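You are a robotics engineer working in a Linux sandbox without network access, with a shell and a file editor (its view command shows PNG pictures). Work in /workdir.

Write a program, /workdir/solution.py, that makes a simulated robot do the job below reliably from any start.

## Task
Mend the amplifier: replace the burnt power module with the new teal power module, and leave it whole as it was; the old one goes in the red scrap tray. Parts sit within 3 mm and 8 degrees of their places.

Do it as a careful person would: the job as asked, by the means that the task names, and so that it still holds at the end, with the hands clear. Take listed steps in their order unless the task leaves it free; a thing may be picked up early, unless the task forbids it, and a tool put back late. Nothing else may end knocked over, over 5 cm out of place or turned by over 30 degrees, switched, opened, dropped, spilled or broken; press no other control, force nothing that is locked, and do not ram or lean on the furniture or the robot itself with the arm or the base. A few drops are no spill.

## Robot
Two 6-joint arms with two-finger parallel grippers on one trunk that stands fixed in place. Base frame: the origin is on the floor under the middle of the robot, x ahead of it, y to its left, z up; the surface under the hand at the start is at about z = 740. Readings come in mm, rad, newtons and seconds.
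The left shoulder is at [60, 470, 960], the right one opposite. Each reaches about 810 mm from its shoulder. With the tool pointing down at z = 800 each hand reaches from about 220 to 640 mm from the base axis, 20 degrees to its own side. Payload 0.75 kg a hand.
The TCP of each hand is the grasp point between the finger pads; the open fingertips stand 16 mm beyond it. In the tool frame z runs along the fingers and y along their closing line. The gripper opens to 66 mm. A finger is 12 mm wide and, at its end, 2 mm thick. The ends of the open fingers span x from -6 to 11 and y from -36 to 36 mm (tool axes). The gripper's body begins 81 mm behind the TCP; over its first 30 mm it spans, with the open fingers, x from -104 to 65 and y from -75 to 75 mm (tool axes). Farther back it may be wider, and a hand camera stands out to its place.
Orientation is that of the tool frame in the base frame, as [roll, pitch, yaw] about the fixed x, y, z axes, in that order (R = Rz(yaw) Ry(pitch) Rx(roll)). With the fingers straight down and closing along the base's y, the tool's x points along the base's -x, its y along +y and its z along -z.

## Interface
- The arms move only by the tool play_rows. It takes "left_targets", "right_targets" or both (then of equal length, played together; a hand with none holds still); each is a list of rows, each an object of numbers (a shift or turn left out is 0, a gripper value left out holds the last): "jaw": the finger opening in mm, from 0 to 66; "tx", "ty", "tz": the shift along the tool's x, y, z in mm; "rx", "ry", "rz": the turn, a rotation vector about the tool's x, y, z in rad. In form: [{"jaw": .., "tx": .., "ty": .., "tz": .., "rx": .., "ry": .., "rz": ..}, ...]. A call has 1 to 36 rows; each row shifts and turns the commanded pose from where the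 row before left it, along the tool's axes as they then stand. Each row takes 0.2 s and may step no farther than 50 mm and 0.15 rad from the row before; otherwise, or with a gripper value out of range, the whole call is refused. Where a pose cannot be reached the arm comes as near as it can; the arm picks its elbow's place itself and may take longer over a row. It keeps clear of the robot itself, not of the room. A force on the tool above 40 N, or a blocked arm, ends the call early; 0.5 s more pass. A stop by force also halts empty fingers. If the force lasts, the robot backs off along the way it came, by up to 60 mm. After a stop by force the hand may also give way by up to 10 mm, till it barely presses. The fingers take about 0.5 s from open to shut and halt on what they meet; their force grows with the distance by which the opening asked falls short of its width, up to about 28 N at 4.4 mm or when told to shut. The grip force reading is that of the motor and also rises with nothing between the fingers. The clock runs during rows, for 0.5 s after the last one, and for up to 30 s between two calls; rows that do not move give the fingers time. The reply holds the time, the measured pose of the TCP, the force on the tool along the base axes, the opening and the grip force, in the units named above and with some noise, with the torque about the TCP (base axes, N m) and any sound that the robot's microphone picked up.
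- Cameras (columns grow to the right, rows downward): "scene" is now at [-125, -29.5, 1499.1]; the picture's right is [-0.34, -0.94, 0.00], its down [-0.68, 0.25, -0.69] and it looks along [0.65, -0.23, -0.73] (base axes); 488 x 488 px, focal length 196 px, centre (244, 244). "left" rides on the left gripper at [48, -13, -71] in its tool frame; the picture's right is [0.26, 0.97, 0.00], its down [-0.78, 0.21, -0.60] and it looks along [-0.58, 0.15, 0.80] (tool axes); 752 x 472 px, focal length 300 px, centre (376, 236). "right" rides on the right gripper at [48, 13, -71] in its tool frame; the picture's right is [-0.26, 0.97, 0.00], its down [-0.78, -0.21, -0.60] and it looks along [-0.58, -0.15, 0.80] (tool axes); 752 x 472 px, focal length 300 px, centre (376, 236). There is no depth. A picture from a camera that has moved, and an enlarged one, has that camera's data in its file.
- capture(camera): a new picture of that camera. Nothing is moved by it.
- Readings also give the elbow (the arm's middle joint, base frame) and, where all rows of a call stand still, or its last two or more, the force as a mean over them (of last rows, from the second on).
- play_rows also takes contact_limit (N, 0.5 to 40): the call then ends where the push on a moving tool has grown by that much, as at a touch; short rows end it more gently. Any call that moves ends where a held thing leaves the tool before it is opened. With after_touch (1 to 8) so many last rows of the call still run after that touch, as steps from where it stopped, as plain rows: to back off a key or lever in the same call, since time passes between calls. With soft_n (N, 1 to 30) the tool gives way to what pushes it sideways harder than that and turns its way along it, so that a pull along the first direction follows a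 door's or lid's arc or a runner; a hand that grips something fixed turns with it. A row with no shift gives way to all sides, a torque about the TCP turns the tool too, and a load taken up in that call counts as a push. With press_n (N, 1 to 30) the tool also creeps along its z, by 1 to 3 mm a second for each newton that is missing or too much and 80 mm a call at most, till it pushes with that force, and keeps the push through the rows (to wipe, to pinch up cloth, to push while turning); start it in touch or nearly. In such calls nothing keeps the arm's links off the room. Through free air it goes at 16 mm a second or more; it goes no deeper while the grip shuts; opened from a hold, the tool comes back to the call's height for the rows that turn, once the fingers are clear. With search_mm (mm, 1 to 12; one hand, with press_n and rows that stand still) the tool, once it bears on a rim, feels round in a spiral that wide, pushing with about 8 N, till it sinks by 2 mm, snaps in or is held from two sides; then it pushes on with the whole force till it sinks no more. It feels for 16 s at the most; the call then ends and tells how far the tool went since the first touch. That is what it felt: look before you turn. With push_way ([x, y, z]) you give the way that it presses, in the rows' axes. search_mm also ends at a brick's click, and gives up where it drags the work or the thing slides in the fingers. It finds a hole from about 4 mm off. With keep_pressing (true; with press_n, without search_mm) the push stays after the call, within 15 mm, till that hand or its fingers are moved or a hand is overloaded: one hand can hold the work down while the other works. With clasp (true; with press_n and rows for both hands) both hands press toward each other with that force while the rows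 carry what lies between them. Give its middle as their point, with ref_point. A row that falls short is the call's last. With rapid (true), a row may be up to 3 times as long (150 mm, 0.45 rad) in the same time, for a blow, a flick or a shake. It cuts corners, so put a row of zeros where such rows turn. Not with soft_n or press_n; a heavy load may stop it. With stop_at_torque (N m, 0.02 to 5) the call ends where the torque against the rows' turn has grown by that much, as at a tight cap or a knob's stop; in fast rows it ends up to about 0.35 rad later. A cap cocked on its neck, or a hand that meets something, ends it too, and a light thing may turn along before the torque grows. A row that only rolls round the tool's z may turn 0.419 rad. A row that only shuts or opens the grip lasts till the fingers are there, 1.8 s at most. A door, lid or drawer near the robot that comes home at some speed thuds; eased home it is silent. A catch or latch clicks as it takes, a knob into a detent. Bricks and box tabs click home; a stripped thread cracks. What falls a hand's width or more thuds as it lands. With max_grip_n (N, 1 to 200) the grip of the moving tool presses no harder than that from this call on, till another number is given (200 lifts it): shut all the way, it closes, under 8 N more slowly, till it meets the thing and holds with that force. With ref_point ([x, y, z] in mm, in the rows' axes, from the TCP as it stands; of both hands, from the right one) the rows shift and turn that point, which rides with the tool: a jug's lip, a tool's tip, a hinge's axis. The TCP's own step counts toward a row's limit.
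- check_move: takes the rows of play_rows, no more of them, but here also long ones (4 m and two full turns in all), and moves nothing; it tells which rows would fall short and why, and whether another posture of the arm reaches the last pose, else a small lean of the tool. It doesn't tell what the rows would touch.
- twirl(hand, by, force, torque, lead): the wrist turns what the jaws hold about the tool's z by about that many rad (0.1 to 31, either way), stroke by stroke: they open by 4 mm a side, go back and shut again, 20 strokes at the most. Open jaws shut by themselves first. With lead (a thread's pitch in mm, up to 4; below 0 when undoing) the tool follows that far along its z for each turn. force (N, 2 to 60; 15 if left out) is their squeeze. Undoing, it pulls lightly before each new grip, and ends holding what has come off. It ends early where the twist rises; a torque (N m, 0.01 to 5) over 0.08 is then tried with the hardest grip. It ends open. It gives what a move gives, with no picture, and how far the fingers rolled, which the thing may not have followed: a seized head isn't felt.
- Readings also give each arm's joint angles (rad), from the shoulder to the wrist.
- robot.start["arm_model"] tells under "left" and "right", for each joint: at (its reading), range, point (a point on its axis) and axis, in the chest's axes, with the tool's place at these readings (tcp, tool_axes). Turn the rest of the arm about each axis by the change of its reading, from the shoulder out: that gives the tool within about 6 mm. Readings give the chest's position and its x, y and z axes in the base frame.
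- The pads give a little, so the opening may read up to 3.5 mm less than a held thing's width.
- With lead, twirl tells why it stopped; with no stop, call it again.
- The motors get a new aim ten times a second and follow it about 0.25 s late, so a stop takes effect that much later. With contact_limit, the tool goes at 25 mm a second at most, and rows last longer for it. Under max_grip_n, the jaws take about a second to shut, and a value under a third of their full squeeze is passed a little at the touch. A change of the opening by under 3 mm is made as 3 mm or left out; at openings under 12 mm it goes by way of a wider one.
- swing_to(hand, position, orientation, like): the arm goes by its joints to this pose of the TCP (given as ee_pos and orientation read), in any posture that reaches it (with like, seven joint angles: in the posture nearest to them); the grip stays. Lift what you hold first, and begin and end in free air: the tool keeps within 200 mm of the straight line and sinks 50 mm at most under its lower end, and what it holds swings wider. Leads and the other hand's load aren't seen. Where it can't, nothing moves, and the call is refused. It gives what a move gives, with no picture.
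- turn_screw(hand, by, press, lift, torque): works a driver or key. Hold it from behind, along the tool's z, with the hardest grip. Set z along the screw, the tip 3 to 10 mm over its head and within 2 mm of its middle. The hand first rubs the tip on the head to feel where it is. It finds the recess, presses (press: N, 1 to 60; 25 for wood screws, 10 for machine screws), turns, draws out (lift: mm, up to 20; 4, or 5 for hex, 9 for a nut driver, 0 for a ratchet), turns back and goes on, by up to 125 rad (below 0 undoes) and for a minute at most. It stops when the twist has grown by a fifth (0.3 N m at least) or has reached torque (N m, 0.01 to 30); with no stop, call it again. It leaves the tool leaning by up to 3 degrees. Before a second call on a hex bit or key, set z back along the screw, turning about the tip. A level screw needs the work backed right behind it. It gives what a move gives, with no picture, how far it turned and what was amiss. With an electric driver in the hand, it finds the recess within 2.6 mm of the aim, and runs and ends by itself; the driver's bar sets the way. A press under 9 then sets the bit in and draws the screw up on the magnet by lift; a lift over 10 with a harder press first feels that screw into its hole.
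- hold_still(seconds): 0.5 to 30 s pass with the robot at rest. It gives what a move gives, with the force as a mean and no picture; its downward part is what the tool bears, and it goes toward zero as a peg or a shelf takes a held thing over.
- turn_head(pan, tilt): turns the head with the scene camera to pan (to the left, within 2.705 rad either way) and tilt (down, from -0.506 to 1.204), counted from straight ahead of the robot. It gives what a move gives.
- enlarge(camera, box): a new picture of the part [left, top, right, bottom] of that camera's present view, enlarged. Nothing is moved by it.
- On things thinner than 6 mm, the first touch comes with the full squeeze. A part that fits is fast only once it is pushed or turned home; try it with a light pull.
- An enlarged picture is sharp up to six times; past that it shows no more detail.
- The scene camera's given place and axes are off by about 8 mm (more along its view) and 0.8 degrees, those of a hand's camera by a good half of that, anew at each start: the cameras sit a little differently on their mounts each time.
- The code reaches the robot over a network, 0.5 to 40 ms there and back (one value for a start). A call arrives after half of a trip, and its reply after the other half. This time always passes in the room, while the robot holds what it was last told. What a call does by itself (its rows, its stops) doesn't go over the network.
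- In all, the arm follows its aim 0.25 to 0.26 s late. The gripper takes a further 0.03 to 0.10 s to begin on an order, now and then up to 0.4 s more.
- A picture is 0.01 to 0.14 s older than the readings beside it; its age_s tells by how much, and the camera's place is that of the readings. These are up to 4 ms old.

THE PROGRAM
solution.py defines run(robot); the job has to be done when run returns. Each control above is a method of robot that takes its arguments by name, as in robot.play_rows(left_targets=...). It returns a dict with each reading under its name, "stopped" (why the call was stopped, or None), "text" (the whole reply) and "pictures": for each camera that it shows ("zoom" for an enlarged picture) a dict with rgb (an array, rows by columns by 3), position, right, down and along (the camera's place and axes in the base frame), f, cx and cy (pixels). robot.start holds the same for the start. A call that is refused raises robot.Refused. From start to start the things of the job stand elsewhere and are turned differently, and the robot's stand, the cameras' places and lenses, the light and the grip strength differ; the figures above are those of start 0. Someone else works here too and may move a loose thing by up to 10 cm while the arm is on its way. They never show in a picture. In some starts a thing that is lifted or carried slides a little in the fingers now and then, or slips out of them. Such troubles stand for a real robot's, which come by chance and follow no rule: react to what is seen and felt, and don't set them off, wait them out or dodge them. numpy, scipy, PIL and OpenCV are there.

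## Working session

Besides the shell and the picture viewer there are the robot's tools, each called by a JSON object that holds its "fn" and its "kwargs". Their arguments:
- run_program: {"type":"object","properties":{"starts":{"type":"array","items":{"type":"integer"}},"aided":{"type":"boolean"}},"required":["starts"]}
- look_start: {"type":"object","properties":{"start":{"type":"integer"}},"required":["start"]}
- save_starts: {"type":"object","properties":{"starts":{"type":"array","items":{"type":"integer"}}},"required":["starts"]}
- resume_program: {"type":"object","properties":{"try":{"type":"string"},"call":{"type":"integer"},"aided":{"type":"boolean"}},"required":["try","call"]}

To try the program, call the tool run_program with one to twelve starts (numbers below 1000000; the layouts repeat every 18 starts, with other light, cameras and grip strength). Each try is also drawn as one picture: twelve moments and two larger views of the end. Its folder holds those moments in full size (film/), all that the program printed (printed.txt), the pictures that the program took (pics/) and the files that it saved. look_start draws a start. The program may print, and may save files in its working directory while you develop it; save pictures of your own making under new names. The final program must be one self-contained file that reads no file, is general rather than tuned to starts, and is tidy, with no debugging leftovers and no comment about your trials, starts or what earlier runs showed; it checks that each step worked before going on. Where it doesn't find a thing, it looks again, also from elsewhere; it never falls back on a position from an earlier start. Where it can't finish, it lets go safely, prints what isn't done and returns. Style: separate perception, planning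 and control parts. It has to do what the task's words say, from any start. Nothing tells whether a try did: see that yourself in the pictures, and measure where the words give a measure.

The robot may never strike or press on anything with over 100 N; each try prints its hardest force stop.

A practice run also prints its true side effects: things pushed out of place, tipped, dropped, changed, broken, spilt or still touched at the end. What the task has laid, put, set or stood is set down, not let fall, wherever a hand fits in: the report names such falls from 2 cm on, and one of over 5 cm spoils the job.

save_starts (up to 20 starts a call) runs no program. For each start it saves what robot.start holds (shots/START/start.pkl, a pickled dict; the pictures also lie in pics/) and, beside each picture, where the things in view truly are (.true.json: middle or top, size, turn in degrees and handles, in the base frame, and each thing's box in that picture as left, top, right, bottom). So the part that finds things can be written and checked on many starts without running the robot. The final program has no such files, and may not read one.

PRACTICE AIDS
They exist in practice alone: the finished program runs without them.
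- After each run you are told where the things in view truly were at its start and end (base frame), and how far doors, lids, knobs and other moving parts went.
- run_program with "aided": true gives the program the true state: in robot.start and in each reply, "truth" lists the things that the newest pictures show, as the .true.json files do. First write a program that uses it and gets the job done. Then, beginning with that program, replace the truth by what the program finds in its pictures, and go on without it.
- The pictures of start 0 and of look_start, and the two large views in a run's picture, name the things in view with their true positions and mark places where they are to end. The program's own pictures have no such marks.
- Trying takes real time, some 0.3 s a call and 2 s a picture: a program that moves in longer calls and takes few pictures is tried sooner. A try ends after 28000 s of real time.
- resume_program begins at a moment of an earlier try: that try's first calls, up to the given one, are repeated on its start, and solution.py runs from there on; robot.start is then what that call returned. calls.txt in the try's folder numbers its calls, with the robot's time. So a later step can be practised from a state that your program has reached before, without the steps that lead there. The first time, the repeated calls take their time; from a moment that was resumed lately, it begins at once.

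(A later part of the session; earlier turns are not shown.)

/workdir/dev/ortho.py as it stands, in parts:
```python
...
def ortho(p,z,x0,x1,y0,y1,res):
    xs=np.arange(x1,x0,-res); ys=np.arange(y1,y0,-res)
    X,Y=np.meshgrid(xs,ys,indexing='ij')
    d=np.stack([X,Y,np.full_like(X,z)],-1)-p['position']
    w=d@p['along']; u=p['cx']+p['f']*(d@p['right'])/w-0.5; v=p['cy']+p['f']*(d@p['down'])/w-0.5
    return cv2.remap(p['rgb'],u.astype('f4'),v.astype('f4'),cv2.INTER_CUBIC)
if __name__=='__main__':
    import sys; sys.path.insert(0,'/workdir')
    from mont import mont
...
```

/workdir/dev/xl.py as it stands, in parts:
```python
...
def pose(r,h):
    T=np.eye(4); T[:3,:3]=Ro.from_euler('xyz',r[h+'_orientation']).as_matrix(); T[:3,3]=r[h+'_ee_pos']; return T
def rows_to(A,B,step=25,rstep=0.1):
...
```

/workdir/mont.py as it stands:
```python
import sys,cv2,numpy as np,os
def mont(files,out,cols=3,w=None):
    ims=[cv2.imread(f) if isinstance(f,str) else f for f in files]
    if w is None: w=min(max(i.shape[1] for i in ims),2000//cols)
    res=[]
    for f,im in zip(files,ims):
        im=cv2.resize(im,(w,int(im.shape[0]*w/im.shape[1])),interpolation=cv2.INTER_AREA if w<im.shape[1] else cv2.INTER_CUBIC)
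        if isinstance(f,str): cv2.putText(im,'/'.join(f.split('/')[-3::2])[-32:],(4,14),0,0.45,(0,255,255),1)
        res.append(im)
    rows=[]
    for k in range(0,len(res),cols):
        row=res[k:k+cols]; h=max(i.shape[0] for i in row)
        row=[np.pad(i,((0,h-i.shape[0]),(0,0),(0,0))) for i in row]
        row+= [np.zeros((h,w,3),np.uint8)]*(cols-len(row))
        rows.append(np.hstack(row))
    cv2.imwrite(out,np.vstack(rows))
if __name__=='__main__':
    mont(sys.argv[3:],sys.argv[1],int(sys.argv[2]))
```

```bash
cd /workdir; mkdir -p src; cat > src/10_geometry.py <<'EOF'
# ---------------------------------------------------------------------------
# Geometry helpers (mm and rad; a pose is a 4 x 4 matrix)
# ---------------------------------------------------------------------------

EX, EY, EZ = np.eye(3)


def unit(v):
    v = np.asarray(v, float)
    return v / np.maximum(np.linalg.norm(v, axis=-1, keepdims=True), 1e-9)


def pose(shift=(0, 0, 0), turn=(0, 0, 0)):
    """The pose with this shift and this rotation vector."""
    out = np.eye(4)
    out[:3, :3] = cv2.Rodrigues(np.asarray(turn, float))[0]
    out[:3, 3] = shift
    return out


def flat(x, y, z, yaw=0.0):
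    return pose((x, y, z), (0, 0, yaw))


def inverse(t):
    out = np.eye(4)
    out[:3, :3] = t[:3, :3].T
    out[:3, 3] = -t[:3, :3].T @ t[:3, 3]
    return out


def carry(t, points):
    return np.asarray(points, float) @ t[:3, :3].T + t[:3, 3]


def turn_of(t):
    return Rotation.from_matrix(t[:3, :3]).as_rotvec()


def six(t):
    return np.r_[t[:3, 3], turn_of(t)]


def yaw_of(t):
    return float(np.arctan2(t[1, 0] - t[0, 1], t[0, 0] + t[1, 1]))


def tilt_of(t):
    return float(np.arccos(np.clip(t[2, 2], -1, 1)))


def wrap(angle, period=2 * np.pi):
    return (angle + period / 2) % period - period / 2


def shifted(t, by):
    """The same pose, moved along the outer frame's axes."""
    out = t.copy()
    out[:3, 3] += by
    return out


def spread(shift_mm, turn_deg):
    """Six standard deviations of a pose."""
    return np.r_[np.broadcast_to(shift_mm, 3), np.radians(np.broadcast_to(turn_deg, 3))].astype(float)


def corners(low, high):
    return np.array(list(itertools.product(*zip(low, high))), float)


EOF
cat > src/20_edges.py <<'EOF'
# ---------------------------------------------------------------------------
# Perception: fitting edge models to pictures
# ---------------------------------------------------------------------------

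BRIGHT = np.array([1, 1, 1]) / 3.0     # colour steps across an edge, on log(r, g, b)
BLUE = np.array([-0.5, -1.5, 2.0])
RED = np.array([1.0, -1.0, 0.0])
TEAL = np.array([-1.0, 0.5, 0.5])
ANY = np.zeros(3)                      # a step either way


class Picture:
    """One camera picture with its lens data."""

    def __init__(self, data):
        self.rgb = np.asarray(data["rgb"])
        self.f, self.centre = float(data["f"]), np.array([data["cx"], data["cy"]], float)
        self.size = np.array(self.rgb.shape[1::-1])
        self.pose = np.eye(4)
        axes = np.column_stack([data["right"], data["down"], data["along"]])
        self.pose[:3, :3] = Rotation.from_matrix(axes).as_matrix()
        self.pose[:3, 3] = data["position"]
        self.plain = self.rgb.astype(np.float32)
        self.log = np.log(self.plain + 20)
        self._blurred = {}

    def blurred(self, sigma):
        if sigma not in self._blurred:
            self._blurred[sigma] = cv2.GaussianBlur(self.log, (0, 0), sigma)
        return self._blurred[sigma]

    def project(self, points):
        return self.centre + self.f * points[..., :2] / np.maximum(points[..., 2:], 1.0)

    def rays(self, pixels):
        xy = (np.asarray(pixels, float) - self.centre) / self.f
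        return np.concatenate([xy, np.ones_like(xy[..., :1])], -1)

    def inside(self, pixels, margin=3):
        return np.all((pixels > margin) & (pixels < self.size - margin), -1)


def sample(image, pixels):
    """The image's values at these places."""
    places = (pixels.reshape(-1, 2) - 0.5).astype(np.float32)
    count = len(places)
    places = np.resize(places, (count // 512 + 1, 512, 2))
    values = cv2.remap(image, places, None, cv2.INTER_LINEAR, borderMode=cv2.BORDER_REPLICATE)
    return values.reshape(-1, *image.shape[2:])[:count].reshape(*pixels.shape[:-1], *image.shape[2:])


class Solid:
    """A convex body that hides what is behind it."""

    def __init__(self, points):
        self.points = np.asarray(points, float)
        self.planes = np.unique(ConvexHull(self.points).equations.round(6), axis=0)

    def hides(self, eye, points):
        at_eye = self.planes[:, :3] @ eye + self.planes[:, 3]
        rate = (points - eye) @ self.planes[:, :3].T
        cross = -at_eye / np.where(np.abs(rate) < 1e-9, 1e-9, rate)
        enter = np.where(rate <= -1e-9, cross, 0).max(1)
        leave = np.where(rate > -1e-9, cross, 1).min(1)
        return np.maximum(enter, 0) < np.minimum(leave, 1)


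def block(low, high):
    return Solid(corners(low, high))


class Shape:
    """A thing as its visible edges: points, each with the edge's direction, the side on which
    its colour step falls, and the way that it has to face the camera, if any."""

    def __init__(self, step):
        self.step = step
        self.data = np.zeros((0, 5, 3))
        self.solids = []

    def _add(self, *columns):
        rows = np.stack(np.broadcast_arrays(*[np.asarray(c, float) for c in columns]), 1)
        self.data = np.concatenate([self.data, rows])

    def line(self, a, b, side, colour, facing=(0, 0, 0)):
        a, b = np.asarray(a, float), np.asarray(b, float)
        count = max(2, round(np.linalg.norm(b - a) / self.step))
        self._add(a + np.outer((np.arange(count) + 0.5) / count, b - a), unit(b - a), side, colour, facing)

    def rectangle(self, half_x, half_y, z, colour, corner=1.0, middle=(0, 0)):
        x, y = middle
        for s in (-1, 1):
            self.line((x + s * half_x, y - half_y + corner, z), (x + s * half_x, y + half_y - corner, z), s * EX, colour)
            self.line((x - half_x + corner, y + s * half_y, z), (x + half_x - corner, y + s * half_y, z), s * EY, colour)

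    def circle(self, middle, radius, colour):
        angles = np.linspace(0, 2 * np.pi, max(12, round(2 * np.pi * radius / self.step)), endpoint=False)
        out = np.column_stack([np.cos(angles), np.sin(angles), 0 * angles])
        self._add(middle + radius * out, np.cross(EZ, out), out, colour, (0, 0, 0))

    def add(self, other, at=np.eye(4)):
        rows = other.data.copy()
        rows[:, 0] = carry(at, rows[:, 0])
        rows[:, [1, 2, 4]] = rows[:, [1, 2, 4]] @ at[:3, :3].T
        self.data = np.concatenate([self.data, rows])
        self.solids += [Solid(carry(at, s.points)) for s in other.solids]
        return self

    def visible(self, seen, screens=()):
        """The edge points in view when the thing has the pose `seen` in the camera's frame.
        Screens are (solids, pose in the camera's frame) of other things."""
        points, facing = self.data[:, 0], self.data[:, 4]
        to_eye = unit(inverse(seen)[:3, 3] - points)
        keep = (np.sum(facing * to_eye, 1) > 0.08) | ~facing.any(1)
        keep &= carry(seen, points)[:, 2] > 15
        for solids, at in [(self.solids, seen), *screens]:
            eye = inverse(at)[:3, 3]
            there = carry(inverse(at) @ seen, points + 0.6 * to_eye)
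            for solid in solids:
                keep &= ~solid.hides(eye, there)
        return self.data[keep]


def project_edges(picture, rows, turn, shift):
    """Places and normals in the picture (towards the falling side), for one pose or many."""
    points, along, side = (rows[:, k] @ np.swapaxes(turn, -1, -2) for k in range(3))
    points = points + shift[..., None, :]
    ray = points[..., :2] / np.maximum(points[..., 2:], 1.0)
    along, side = (v[..., :2] - ray * v[..., 2:] for v in (along, side))
    normal = unit(np.stack([-along[..., 1], along[..., 0]], -1))
    normal *= np.where(np.sum(normal * side, -1, keepdims=True) < 0, -1, 1)
    return points, picture.centre + picture.f * ray, normal


def step_strength(fall, colour):
    return np.where(colour.any(-1), np.sum(fall * colour, -1), np.abs(fall).max(-1) * 0.7)


def find_edges(picture, pixels, normal, colour, reach):
    """For each model point, how far along its normal the edge lies, and how clear that is."""
    pitch = max(0.5, reach / 12)
    gap = max(2, round(1.0 / pitch))
    steps = np.arange(-round(reach / pitch) - gap - 2, round(reach / pitch) + gap + 3) * pitch
    tangent = normal[:, ::-1] * (1, -1)
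    line = pixels[:, None] + steps[None, :, None] * normal[:, None]
    comb = np.stack([line + k * tangent[:, None] for k in (-2, 0, 2)])
    profile = sample(picture.log if pitch < 1 else picture.blurred(round(pitch)), comb).mean(0)
    strength = step_strength(profile[:, :-2 * gap] - profile[:, 2 * gap:], colour[:, None])
    offsets = steps[gap:-gap]
    peak = np.zeros(strength.shape, bool)
    peak[:, 2:-2] = (strength[:, 2:-2] >= strength[:, 1:-3]) & (strength[:, 2:-2] > strength[:, 3:-1])
    merit = np.tanh(strength / 0.35) * np.exp(-0.5 * (offsets / (0.7 * reach)) ** 2) * peak
    best = np.clip(merit.argmax(1), 2, len(offsets) - 3)
    index = np.arange(len(best))
    clear = np.clip((strength[index, best] - 0.03) / 0.12, 0, 1) * peak[index, best]
    if pitch >= 1:
        return offsets[best], clear
    profile = sample(picture.plain, comb).mean(0)
    fall = profile[:, :-2 * gap] - profile[:, 2 * gap:]
    near = best[:, None] + np.arange(-2, 3)
    height = np.sum(fall[index[:, None], near] * unit(fall[index, best])[:, None], -1)
    slope, bend = height @ (np.arange(-2, 3) / 10), height @ (np.array([2, -1, -2, -1, 2]) / 7)
    return offsets[best] + pitch * np.clip(-slope / np.minimum(bend, -1e-3), -2, 2), clear


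class Fit:
    """A pose in the camera's frame, the share of visible model points that lie on an edge,
    their number, and the covariance of the pose in the thing's own axes."""

    def __init__(self, seen, share=0.0, count=0, covariance=None):
        self.seen, self.share, self.count = seen, share, count
        self.covariance = np.eye(6) * 1e4 if covariance is None else covariance


def refine(pictures, shape, seen, prior, sigma, screens=(), reaches=(12, 8, 5, 3, 3)):
    """Move the pose `seen` till the model lies on the edges of these pictures from one place."""
    seen, share, count, covariance = seen.copy(), 0.0, 0, None
    for reach in reaches:
        rows = shape.visible(seen, screens)
        found = []
        for picture in pictures:
            _, pixels, normal = project_edges(picture, rows, seen[:3, :3], seen[:3, 3])
            keep = picture.inside(pixels, reach + 2)
            if keep.any():
                offset, clear = find_edges(picture, pixels[keep], normal[keep], rows[keep, 3], reach)
                target = (pixels[keep] + offset[:, None] * normal[keep] - picture.centre) / picture.f
                found.append((rows[keep, 0], normal[keep], target, clear, np.full(len(clear), picture.f)))
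        if sum(len(part[0]) for part in found) < 12:
            return Fit(seen)
        local, normal, target, clear, focal = map(np.concatenate, zip(*found))
        for _ in range(4):
            points = carry(seen, local)
            ray = points[:, :2] / points[:, 2:]
            miss = focal * np.sum((target - ray) * normal, 1)
            pull = np.column_stack([normal, -np.sum(normal * ray, 1)]) * (focal / points[:, 2])[:, None] @ seen[:3, :3]
            jacobian = np.hstack([pull, np.cross(local, pull)])
            scale = reach / 4
            weight = clear / (1 + (miss / scale) ** 2) ** 2 / scale ** 2 * min(1.0, 100 / len(miss))
            covariance = np.linalg.inv(jacobian.T * weight @ jacobian + np.diag(sigma ** -2))
            step = covariance @ (jacobian.T @ (weight * miss) - six(inverse(prior) @ seen) / sigma ** 2)
            seen = seen @ pose(step[:3], step[3:])
        count = len(miss)
        share = float(np.mean(np.minimum(2 * clear, 1) * (np.abs(miss) < 1.3)))
    return Fit(seen, share, count, covariance)


def coarse_scores(picture, rows, poses, blur):
    """How well each of many poses lies on the blurred picture's edges."""
    _, pixels, normal = project_edges(picture, rows, poses[:, :3, :3], poses[:, :3, 3])
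    image = picture.blurred(blur)
    fall = sample(image, pixels - 1.3 * blur * normal) - sample(image, pixels + 1.3 * blur * normal)
    return np.mean(np.tanh(step_strength(fall, rows[:, 3]) / 0.4) * picture.inside(pixels), 1)


def search(picture, shape, guesses, sigma, screens=(), blur=4, tries=6):
    """The best fit among many guessed poses, of which the first is the likeliest."""
    rows = shape.visible(guesses[0], screens)
    if len(rows) < 12:
        return Fit(guesses[0])
    rows = rows[np.linspace(0, len(rows) - 1, min(len(rows), 120)).astype(int)]
    scores = coarse_scores(picture, rows, guesses, blur)
    starts = [0, *np.argsort(-scores)[:tries]]
    reaches = (3 * blur, 2 * blur, 5, 3, 3)
    fits = [refine([picture], shape, guesses[k], guesses[k], sigma, screens, reaches) for k in starts]
    return max(fits, key=lambda fit: fit.share * np.sqrt(fit.count))


def scatter(sigma, count):
    """Small random poses with this spread; the first is no change."""
    draws = np.random.default_rng(0).normal(size=(count, 6)) * sigma
    draws[0] = 0
    out = np.tile(np.eye(4), (count, 1, 1))
    out[:, :3, :3] = Rotation.from_rotvec(draws[:, 3:]).as_matrix()
    out[:, :3, 3] = draws[:, :3]
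    return out


EOF
cat > src/00_head.py <<'EOF'
import itertools

import cv2
import numpy as np
from scipy.optimize import least_squares
from scipy.spatial import ConvexHull
from scipy.spatial.transform import Rotation

EOF
cat > dev/dl.py <<'EOF'
import glob,pickle,sys,os
sys.path.insert(0,'/workdir')
from mont import mont
for _f in sorted(glob.glob('/workdir/src/*.py')): exec(compile(open(_f).read(),_f,'exec'))
np.set_printoptions(precision=2,suppress=True,linewidth=200)
def load(f):
    d=pickle.load(open(f,'rb')); p=Picture(d); p.d=d; p.name=f; return p
def draw(p,items,k=1,gamma=1):
    im=(255*(p.rgb[:,:,::-1]/255.)**gamma).astype('u1'); im=cv2.resize(im,None,fx=k,fy=k,interpolation=cv2.INTER_CUBIC)
    for n,it in enumerate(items):
        shape,seen=it[:2]; rows=shape.visible(seen,it[2] if len(it)>2 else ())
        for u in p.project(carry(seen,rows[:,0])):
            if abs(u).max()<1e4: cv2.circle(im,(int((u[0]*k-.5)*16),int((u[1]*k-.5)*16)),12,[(0,0,255),(255,0,255),(0,255,255),(255,128,0)][n%4],-1,cv2.LINE_AA,4)
    return im
def rect(p,seen,z,x0,x1,y0,y1,res,gamma=1,grid=10,axes=(0,1,2)):
    xs=np.arange(x0,x1,res)+res/2; ys=np.arange(y0,y1,res)+res/2
    X,Y=np.meshgrid(xs,ys,indexing='ij'); P=np.zeros(X.shape+(3,)); P[...,axes[0]]=X; P[...,axes[1]]=Y; P[...,axes[2]]=z
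    im=sample(p.plain,p.project(carry(seen,P)))[:,:,::-1]; im=(255*(im/255.)**gamma).astype('u1').copy()
    if grid:
        for x in range(int(np.ceil(x0/grid))*grid,int(x1),grid):
            v=int((x-x0)/res); cv2.line(im,(0,v),(12,v),(0,0,255),1); cv2.putText(im,str(x),(14,v+4),0,.4,(0,0,255),1)
            for y in range(int(np.ceil(y0/grid))*grid,int(y1),grid): cv2.circle(im,(int((y-y0)/res),v),1,(0,0,255),-1)
        for y in range(int(np.ceil(y0/grid))*grid,int(y1),grid):
            u=int((y-y0)/res); cv2.line(im,(u,0),(u,12),(0,0,255),1); cv2.putText(im,str(y),(u-10,24),0,.4,(0,0,255),1)
    return im
def dsix(T): s=six(T); s[3:]=np.degrees(s[3:]); return s
def read_pose(r,h='right'):
    T=np.eye(4); T[:3,:3]=Rotation.from_euler('xyz',r[h+'_orientation']).as_matrix(); T[:3,3]=r[h+'_ee_pos']; return T
EOF
cat > dev/t1.py <<'EOF'
from dl import *
lid=Shape(3); lid.rectangle(60,88,0,BLUE,corner=7)
ims=[]
for f in ['runs/004_start16/p008_right_z.pkl','runs/004_start16/p002_scene_z.pkl','runs/004_start16/p009_right.pkl','runs/006_start0/p007_right.pkl']:
    p=load(f); x=455 if 'start0' in f else 355
    prior=inverse(p.pose)@flat(x,-30,803)
    G=scatter(spread(6,3),3000)@prior
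    fit=search(p,lid,G,spread(30,8),blur=6); print(fit.share,fit.count,dsix(inverse(prior)@fit.seen))
    ims+=[draw(p,[(lid,fit.seen)]),rect(p,fit.seen,0,-65,65,-95,95,0.2)]
mont(ims,'tmp/m.png',2,950)
EOF
PYTHONPATH=dev python3 dev/t1.py
```

```text
Traceback (most recent call last):
  File "/workdir/dev/t1.py", line 1, in <module>
    from dl import *
  File "/workdir/dev/dl.py", line 3, in <module>
    from mont import mont
  File "/workdir/mont.py", line 1, in <module>
    import sys,cv2,numpy as np,os
ModuleNotFoundError: No module named 'cv2'
```

View /workdir/tmp/m.png

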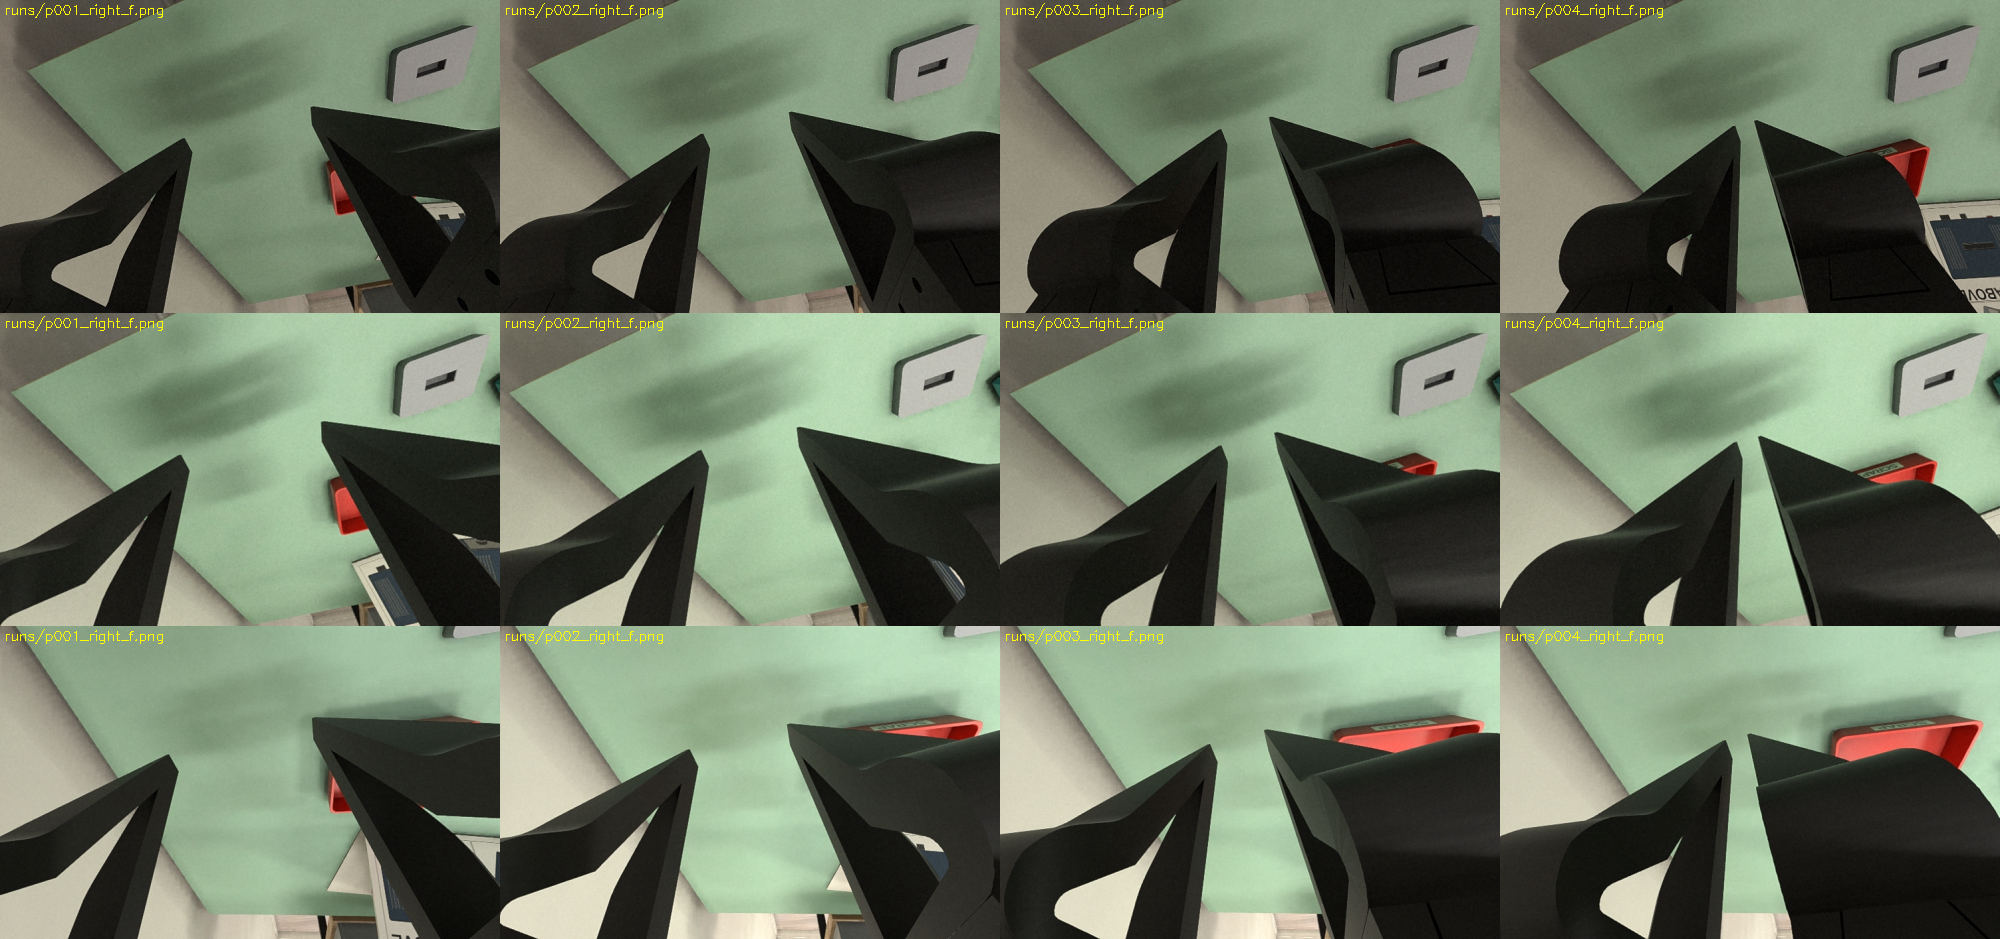

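```bash
cd /workdir; echo $PYTHONPATH; python3 dev/t1.py
```

```text
0.9146760474310982 150 [-1.41  4.03 13.4   4.35  2.72 -3.78]
0.9328267739506697 178 [-12.32   2.09 -18.28   0.67  -2.23   0.74]
0.8702853529640798 178 [-3.94  2.32  9.97  4.1   2.87 -3.73]
0.696822375840462 178 [ 0.02  6.24 -3.34 -1.85 -1.19  2.3 ]
```

View /workdir/tmp/m.png

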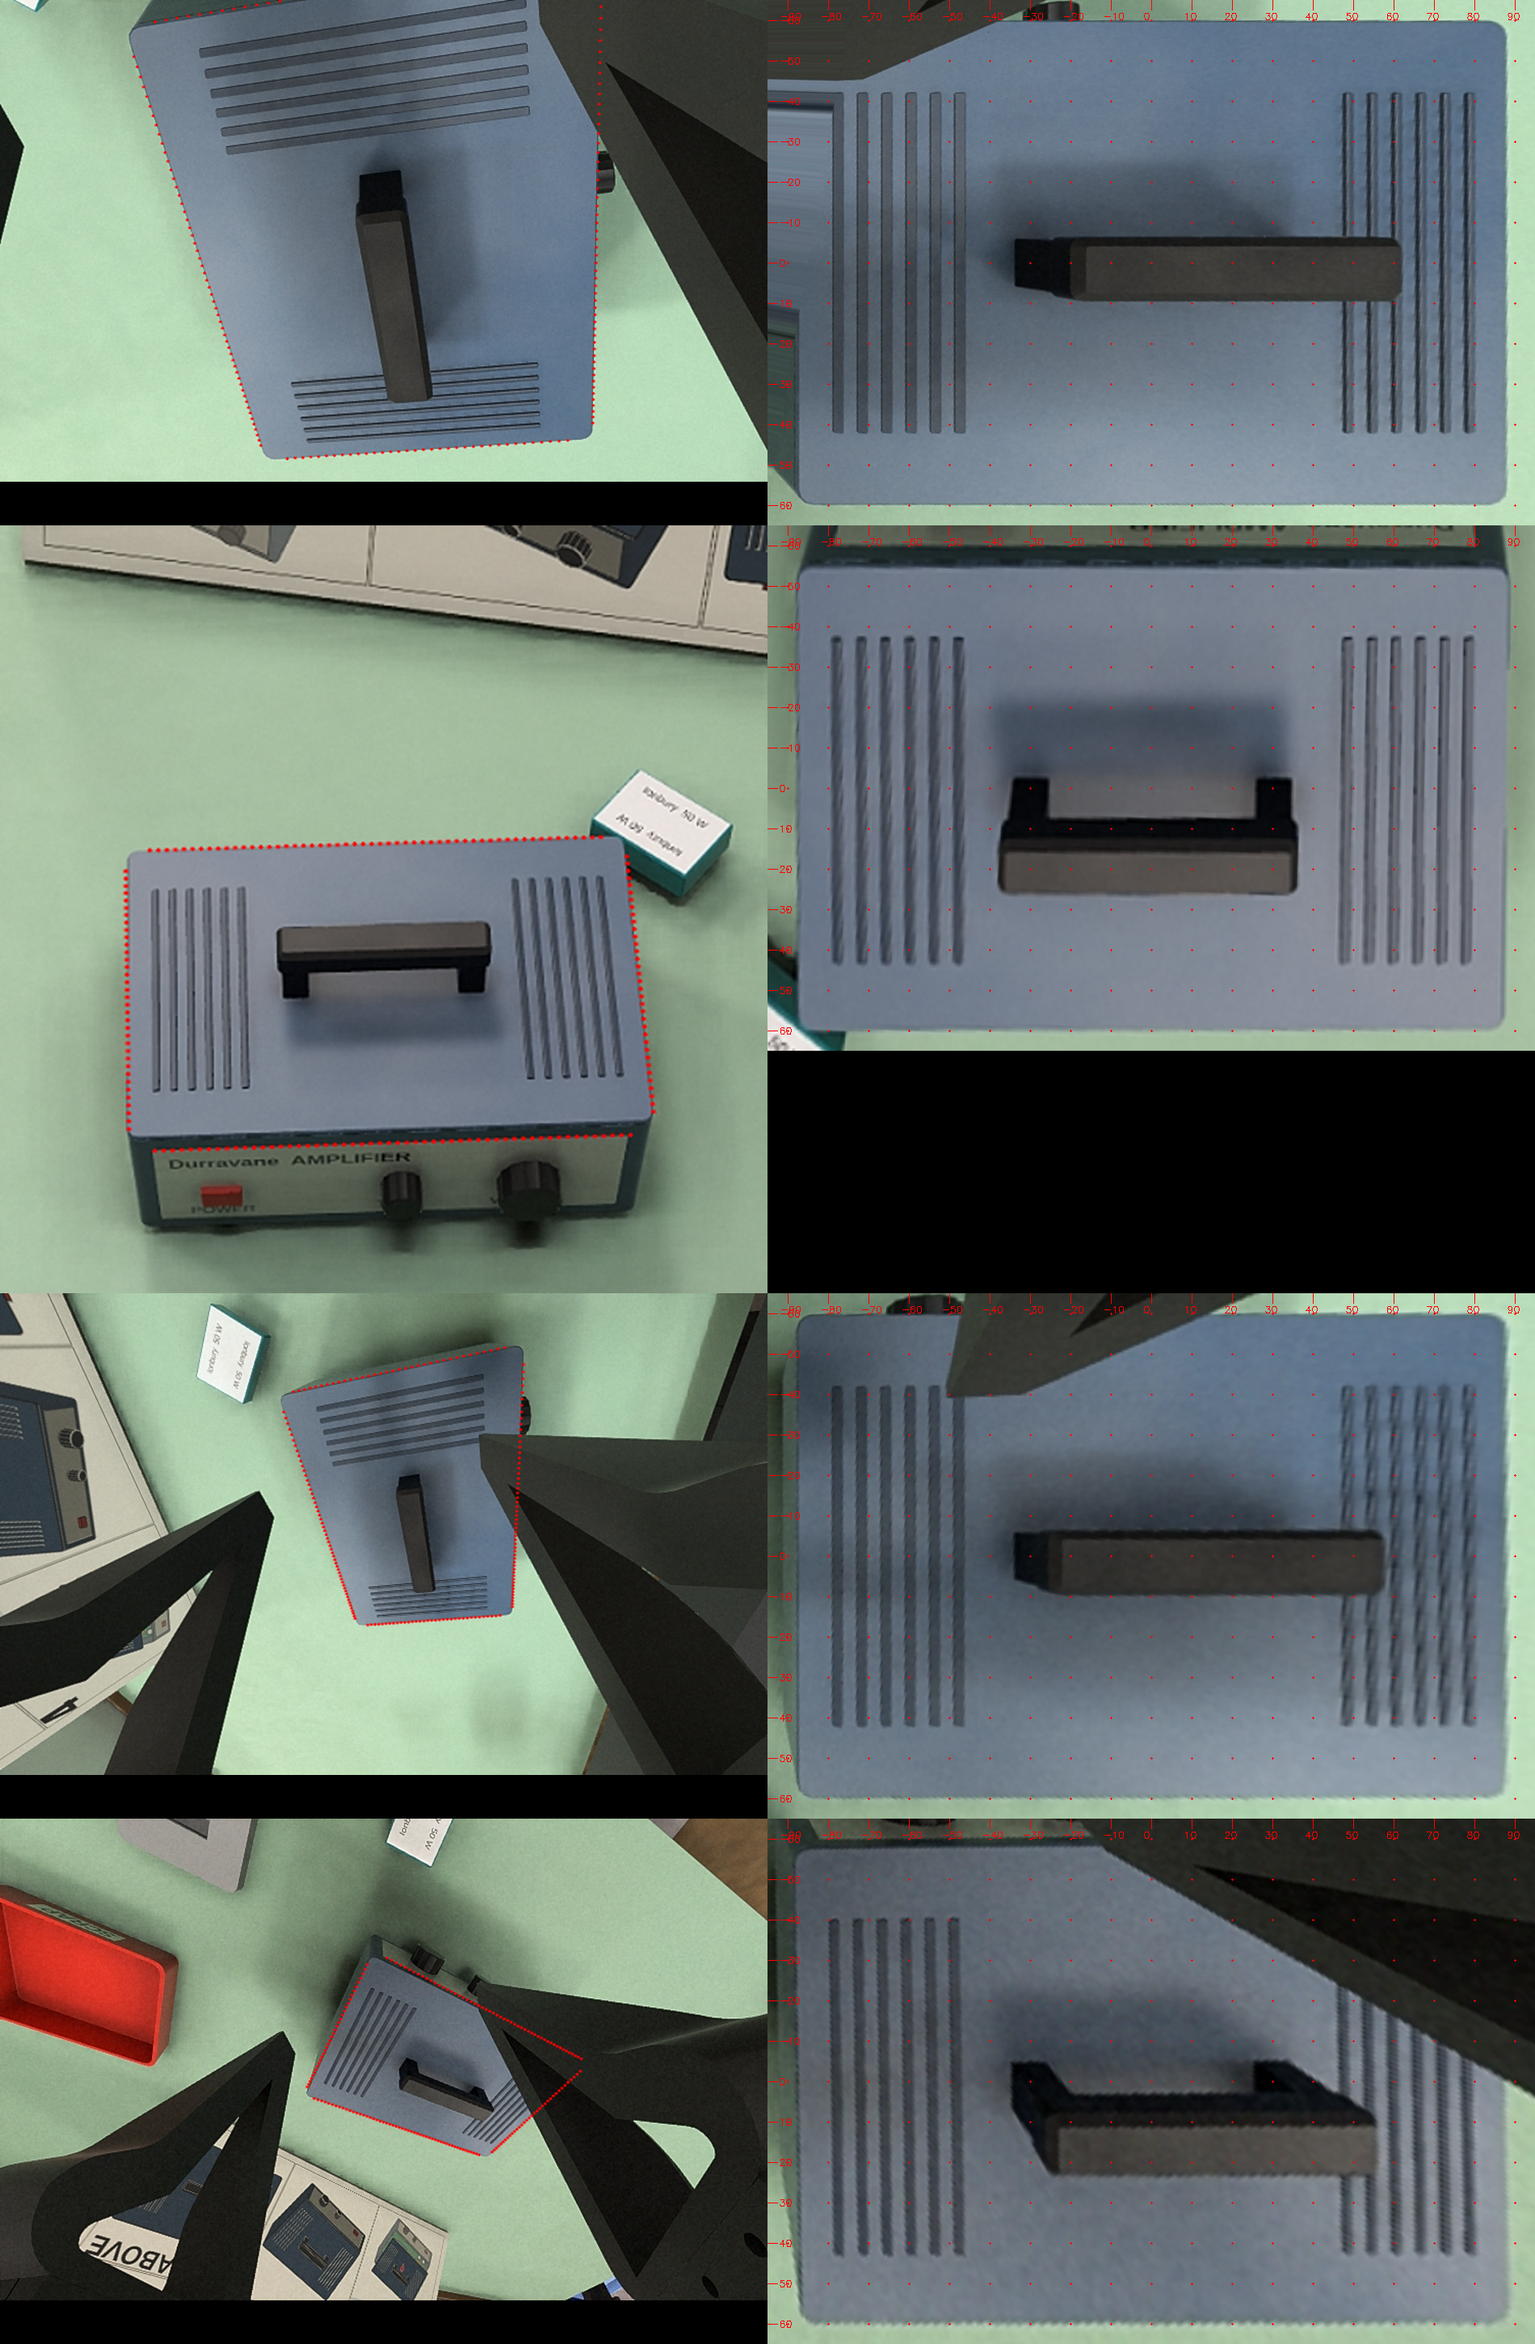

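```bash
cd /workdir; cat >> dev/dl.py <<'EOF'
def fit_params(build,q0,obs,fixed=(),iters=4,reach=3,verbose=True):
    """obs: list of [pictures, seen, screens]"""
    q=dict(q0); names=[k for k in q if k not in fixed]
    for it in range(iters):
        shape=build(**q); H=np.eye(len(names))*1.; g=np.zeros(len(names)); shares=[]
        ds=[(build(**{**q,k:q[k]+1e-4}).data[:,0]-shape.data[:,0])/1e-4 for k in names]
        D=np.stack(ds,-1)
        for o in obs:
            fit=refine(o[0],shape,o[1],o[1],spread(20,5),o[2],(5,3,3)); o[1]=fit.seen; shares.append(fit.share); seen=o[1]
            rows=shape.visible(seen,o[2]); key={r.tobytes():i for i,r in enumerate(shape.data)}; idx=np.array([key[r.tobytes()] for r in rows])
            Js=[];Ms=[];Ws=[]
            for p in o[0]:
                pts,px,n=project_edges(p,rows,seen[:3,:3],seen[:3,3]); keep=p.inside(px,8)
                if keep.sum()<5: continue
                off,clear=find_edges(p,px[keep],n[keep],rows[keep,3],reach)
                ray=pts[keep,:2]/pts[keep,2:]; n=n[keep]
                pull=np.column_stack([n,-np.sum(n*ray,1)])*(p.f/pts[keep,2])[:,None]@seen[:3,:3]
                Js.append(np.hstack([pull,np.cross(rows[keep,0],pull),np.einsum('ni,nik->nk',pull,D[idx[keep]])])); Ms.append(off); Ws.append(clear/(1+(off/(reach/3))**2)**2)
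            if not Js: continue
            J=np.vstack(Js); m=np.concatenate(Ms); w=np.concatenate(Ws)
            A=J.T*w@J; b=J.T@(w*m); Ai=np.linalg.inv(A[:6,:6]+np.eye(6)*1e-6)
            H+=A[6:,6:]-A[6:,:6]@Ai@A[:6,6:]; g+=b[6:]-A[6:,:6]@Ai@b[:6]
        st=np.linalg.solve(H,g)
        for k,s in zip(names,st): q[k]+=s
    if verbose:
        sd=np.sqrt(np.diag(np.linalg.inv(H)))
        print({k:(round(float(q[k]),2),round(float(s),2)) for k,s in zip(names,sd)}); print('shares',np.array(shares))
    return q
EOF
cat > src/30_shapes.py <<'EOF'
# ---------------------------------------------------------------------------
# Perception: the shapes of the things
# ---------------------------------------------------------------------------

def finger_shape(opening):
    """The fingers in the tool's frame: their outlines as the hand camera sees them."""
    shape = Shape(1.5)
    for s, near, far, thick, back in ((-1, 5.7, -3.7, 2.56, -20.5), (1, 6.5, -3.5, 1.25, -24.0)):
        def at(x, y, z):
            return np.array([x, s * (y + opening / 2), z])
        tip_out, ridge = at(near, thick, 16), at(13.6, 17.35, -20)
        tip_in, heel = at(far, 0, 16), at(back, 5.0, -30)
        shape.line(tip_out + 0.1 * (ridge - tip_out), tip_out + 0.8 * (ridge - tip_out), s * EY + EZ, -BRIGHT)
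        shape.line(at(near - 1, 0, 16), at(far + 1, 0, 16), -s * EY, -BRIGHT)
        shape.line(tip_in + 0.05 * (heel - tip_in), heel, -s * EY, -BRIGHT)
    return shape


def finger_solids(opening):
    solids = []
    for s in (-1, 1):
        blade = [(7, -0.7, 17), (7, 3.3, 17), (-4.5, -0.7, 17), (-4.5, 3.3, 17),
                 (15, 3, -20), (15, 18.5, -20), (-36, 7, -55), (-36, 25, -55), (15, 25, -55), (15, 7, -55)]
        knuckle = [(x, y, z) for y in (5, 29) for x, z in ((12, -18), (20, -25), (27, -33), (29, -42), (26, -62), (0, -62))]
        solids += [Solid([(x, s * (y + opening / 2), z) for x, y, z in part]) for part in (blade, knuckle)]
    return solids


EOF
cat > dev/t2.py <<'EOF'
from dl import *
CAM0=np.eye(4); CAM0[:3,:3]=Rotation.from_matrix(np.array([[-0.256,0.967,0],[-0.776,-0.2055,-0.597],[-0.577,-0.153,0.802]]).T).as_matrix(); CAM0[:3,3]=[48,12.8,-70.9]
def calib(files):
    ps=[load(f) for f in files]; p=ps[0]
    G=inverse(CAM0)@scatter(spread(5,0.3),4000)
    out=[]
    for p in ps:
        j=p.d['read']['right_gripper_width']
        fit=search(p,finger_shape(j),G,spread(10,0.5),blur=5); out.append(fit)
    return ps,out
if __name__=='__main__':
  ims=[]
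  for d in sorted(glob.glob('runs/006_start*')):
    ps,fits=calib(sorted(glob.glob(d+'/p00[1-4]*_f.pkl')))
    for p,f in zip(ps,fits):
        c=inverse(f.seen); print(d,round(f.share,2),c[:3,3]-CAM0[:3,3],dsix(c@inverse(CAM0))[3:])
        if d[-1] in '06':
            j=p.d['read']['right_gripper_width']
            im=draw(p,[(finger_shape(j),f.seen)],gamma=.6)
            V,U=np.mgrid[0:472:2,0:752:2]; pts=carry(c,p.rays(np.stack([U,V],-1).reshape(-1,2)+.5)*300)
            m=np.any([s.hides(c[:3,3],pts) for s in finger_solids(j)],0).reshape(U.shape).astype('u1')
            cv2.drawContours(im,[k*2 for k in cv2.findContours(m,cv2.RETR_LIST,cv2.CHAIN_APPROX_NONE)[0]],-1,(255,255,0),1)
            ims.append(im)
  mont(ims,'tmp/m.png',4)
  C=[]
  for i in range(18):
    p=Picture(pickle.load(open(f'shots/{i}/start.pkl','rb'))['pictures']['right'])
    f=search(p,finger_shape(66),inverse(CAM0)@scatter(spread(5,0.3),4000),spread(10,0.5),blur=5); c=inverse(f.seen); C.append(np.r_[c[:3,3]-CAM0[:3,3],dsix(c@inverse(CAM0))[3:],f.share])
  print(np.mean(C,0),np.std(C,0),np.min(C,0),np.max(C,0))
EOF
python3 dev/t2.py
```

```text
runs/006_start0 0.94 [ 3.32 -0.45 -4.19] [-1.09 -0.27 -0.45]
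runs/006_start0 1.0 [ 3.21 -0.36 -3.97] [-1.09 -0.28 -0.46]
runs/006_start0 1.0 [ 3.35  1.26 -4.49] [-0.51 -0.33  0.16]
runs/006_start0 0.96 [  6.4    2.31 -11.08] [-0.4  -0.31  0.17]
runs/006_start12 0.99 [-0.54  0.79 -1.07] [-0.8   0.08 -0.64]
runs/006_start12 1.0 [-0.02  1.78 -1.15] [-0.41 -0.25 -0.44]
runs/006_start12 1.0 [ 0.36  3.36 -2.06] [ 0.16 -0.34  0.1 ]
runs/006_start12 0.76 [ 0.31  2.96 -2.  ] [-0.07 -0.32  0.05]
runs/006_start16 0.91 [-7.95  0.74  3.63] [-0.8   0.16 -0.48]
runs/006_start16 1.0 [-8.02  1.12  3.38] [-0.69  0.27 -0.4 ]
runs/006_start16 0.94 [-8.63 -0.27  7.76] [-0.52 -0.27 -1.1 ]
runs/006_start16 0.73 [-5.69  2.98 -1.9 ] [-0.29 -0.04  0.  ]
runs/006_start3 0.9 [-0.93 -1.99  5.23] [-0.51  0.54 -0.71]
runs/006_start3 1.0 [-0.79 -2.07  4.92] [-0.65  0.54 -0.76]
runs/006_start3 1.0 [-0.2  -0.68  3.96] [-0.17  0.35 -0.22]
runs/006_start3 1.0 [ 1.98 -0.04 -0.74] [-0.1   0.37 -0.26]
runs/006_start4 1.0 [ 3.12  0.23 -5.93] [-0.76  0.1  -0.4 ]
runs/006_start4 1.0 [ 3.33  0.72 -5.87] [-0.62 -0.07 -0.32]
runs/006_start4 1.0 [ 4.1   2.29 -7.64] [-0.11 -0.12  0.15]
runs/006_start4 1.0 [  5.41   2.28 -10.34] [-0.1 -0.1 -0.2]
runs/006_start9 0.98 [-1.51 -4.84 -2.13] [-0.87  0.16 -0.2 ]
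runs/006_start9 1.0 [-1.26 -4.   -1.98] [-0.6  -0.09 -0.  ]
runs/006_start9 1.0 [-0.32 -3.08 -3.16] [-0.24 -0.39  0.18]
runs/006_start9 0.99 [ 0.47 -3.78 -4.78] [-0.35 -0.37 -0.54]
[-1.59 -1.73 -0.08 -0.79  0.08 -0.45  0.95] [3.54 2.88 4.5  0.27 0.26 0.23 0.04] [-10.42  -7.71  -6.35  -1.22  -0.39  -0.82   0.84] [ 5.01  3.97  7.74 -0.4   0.56  0.13  1.  ]
```

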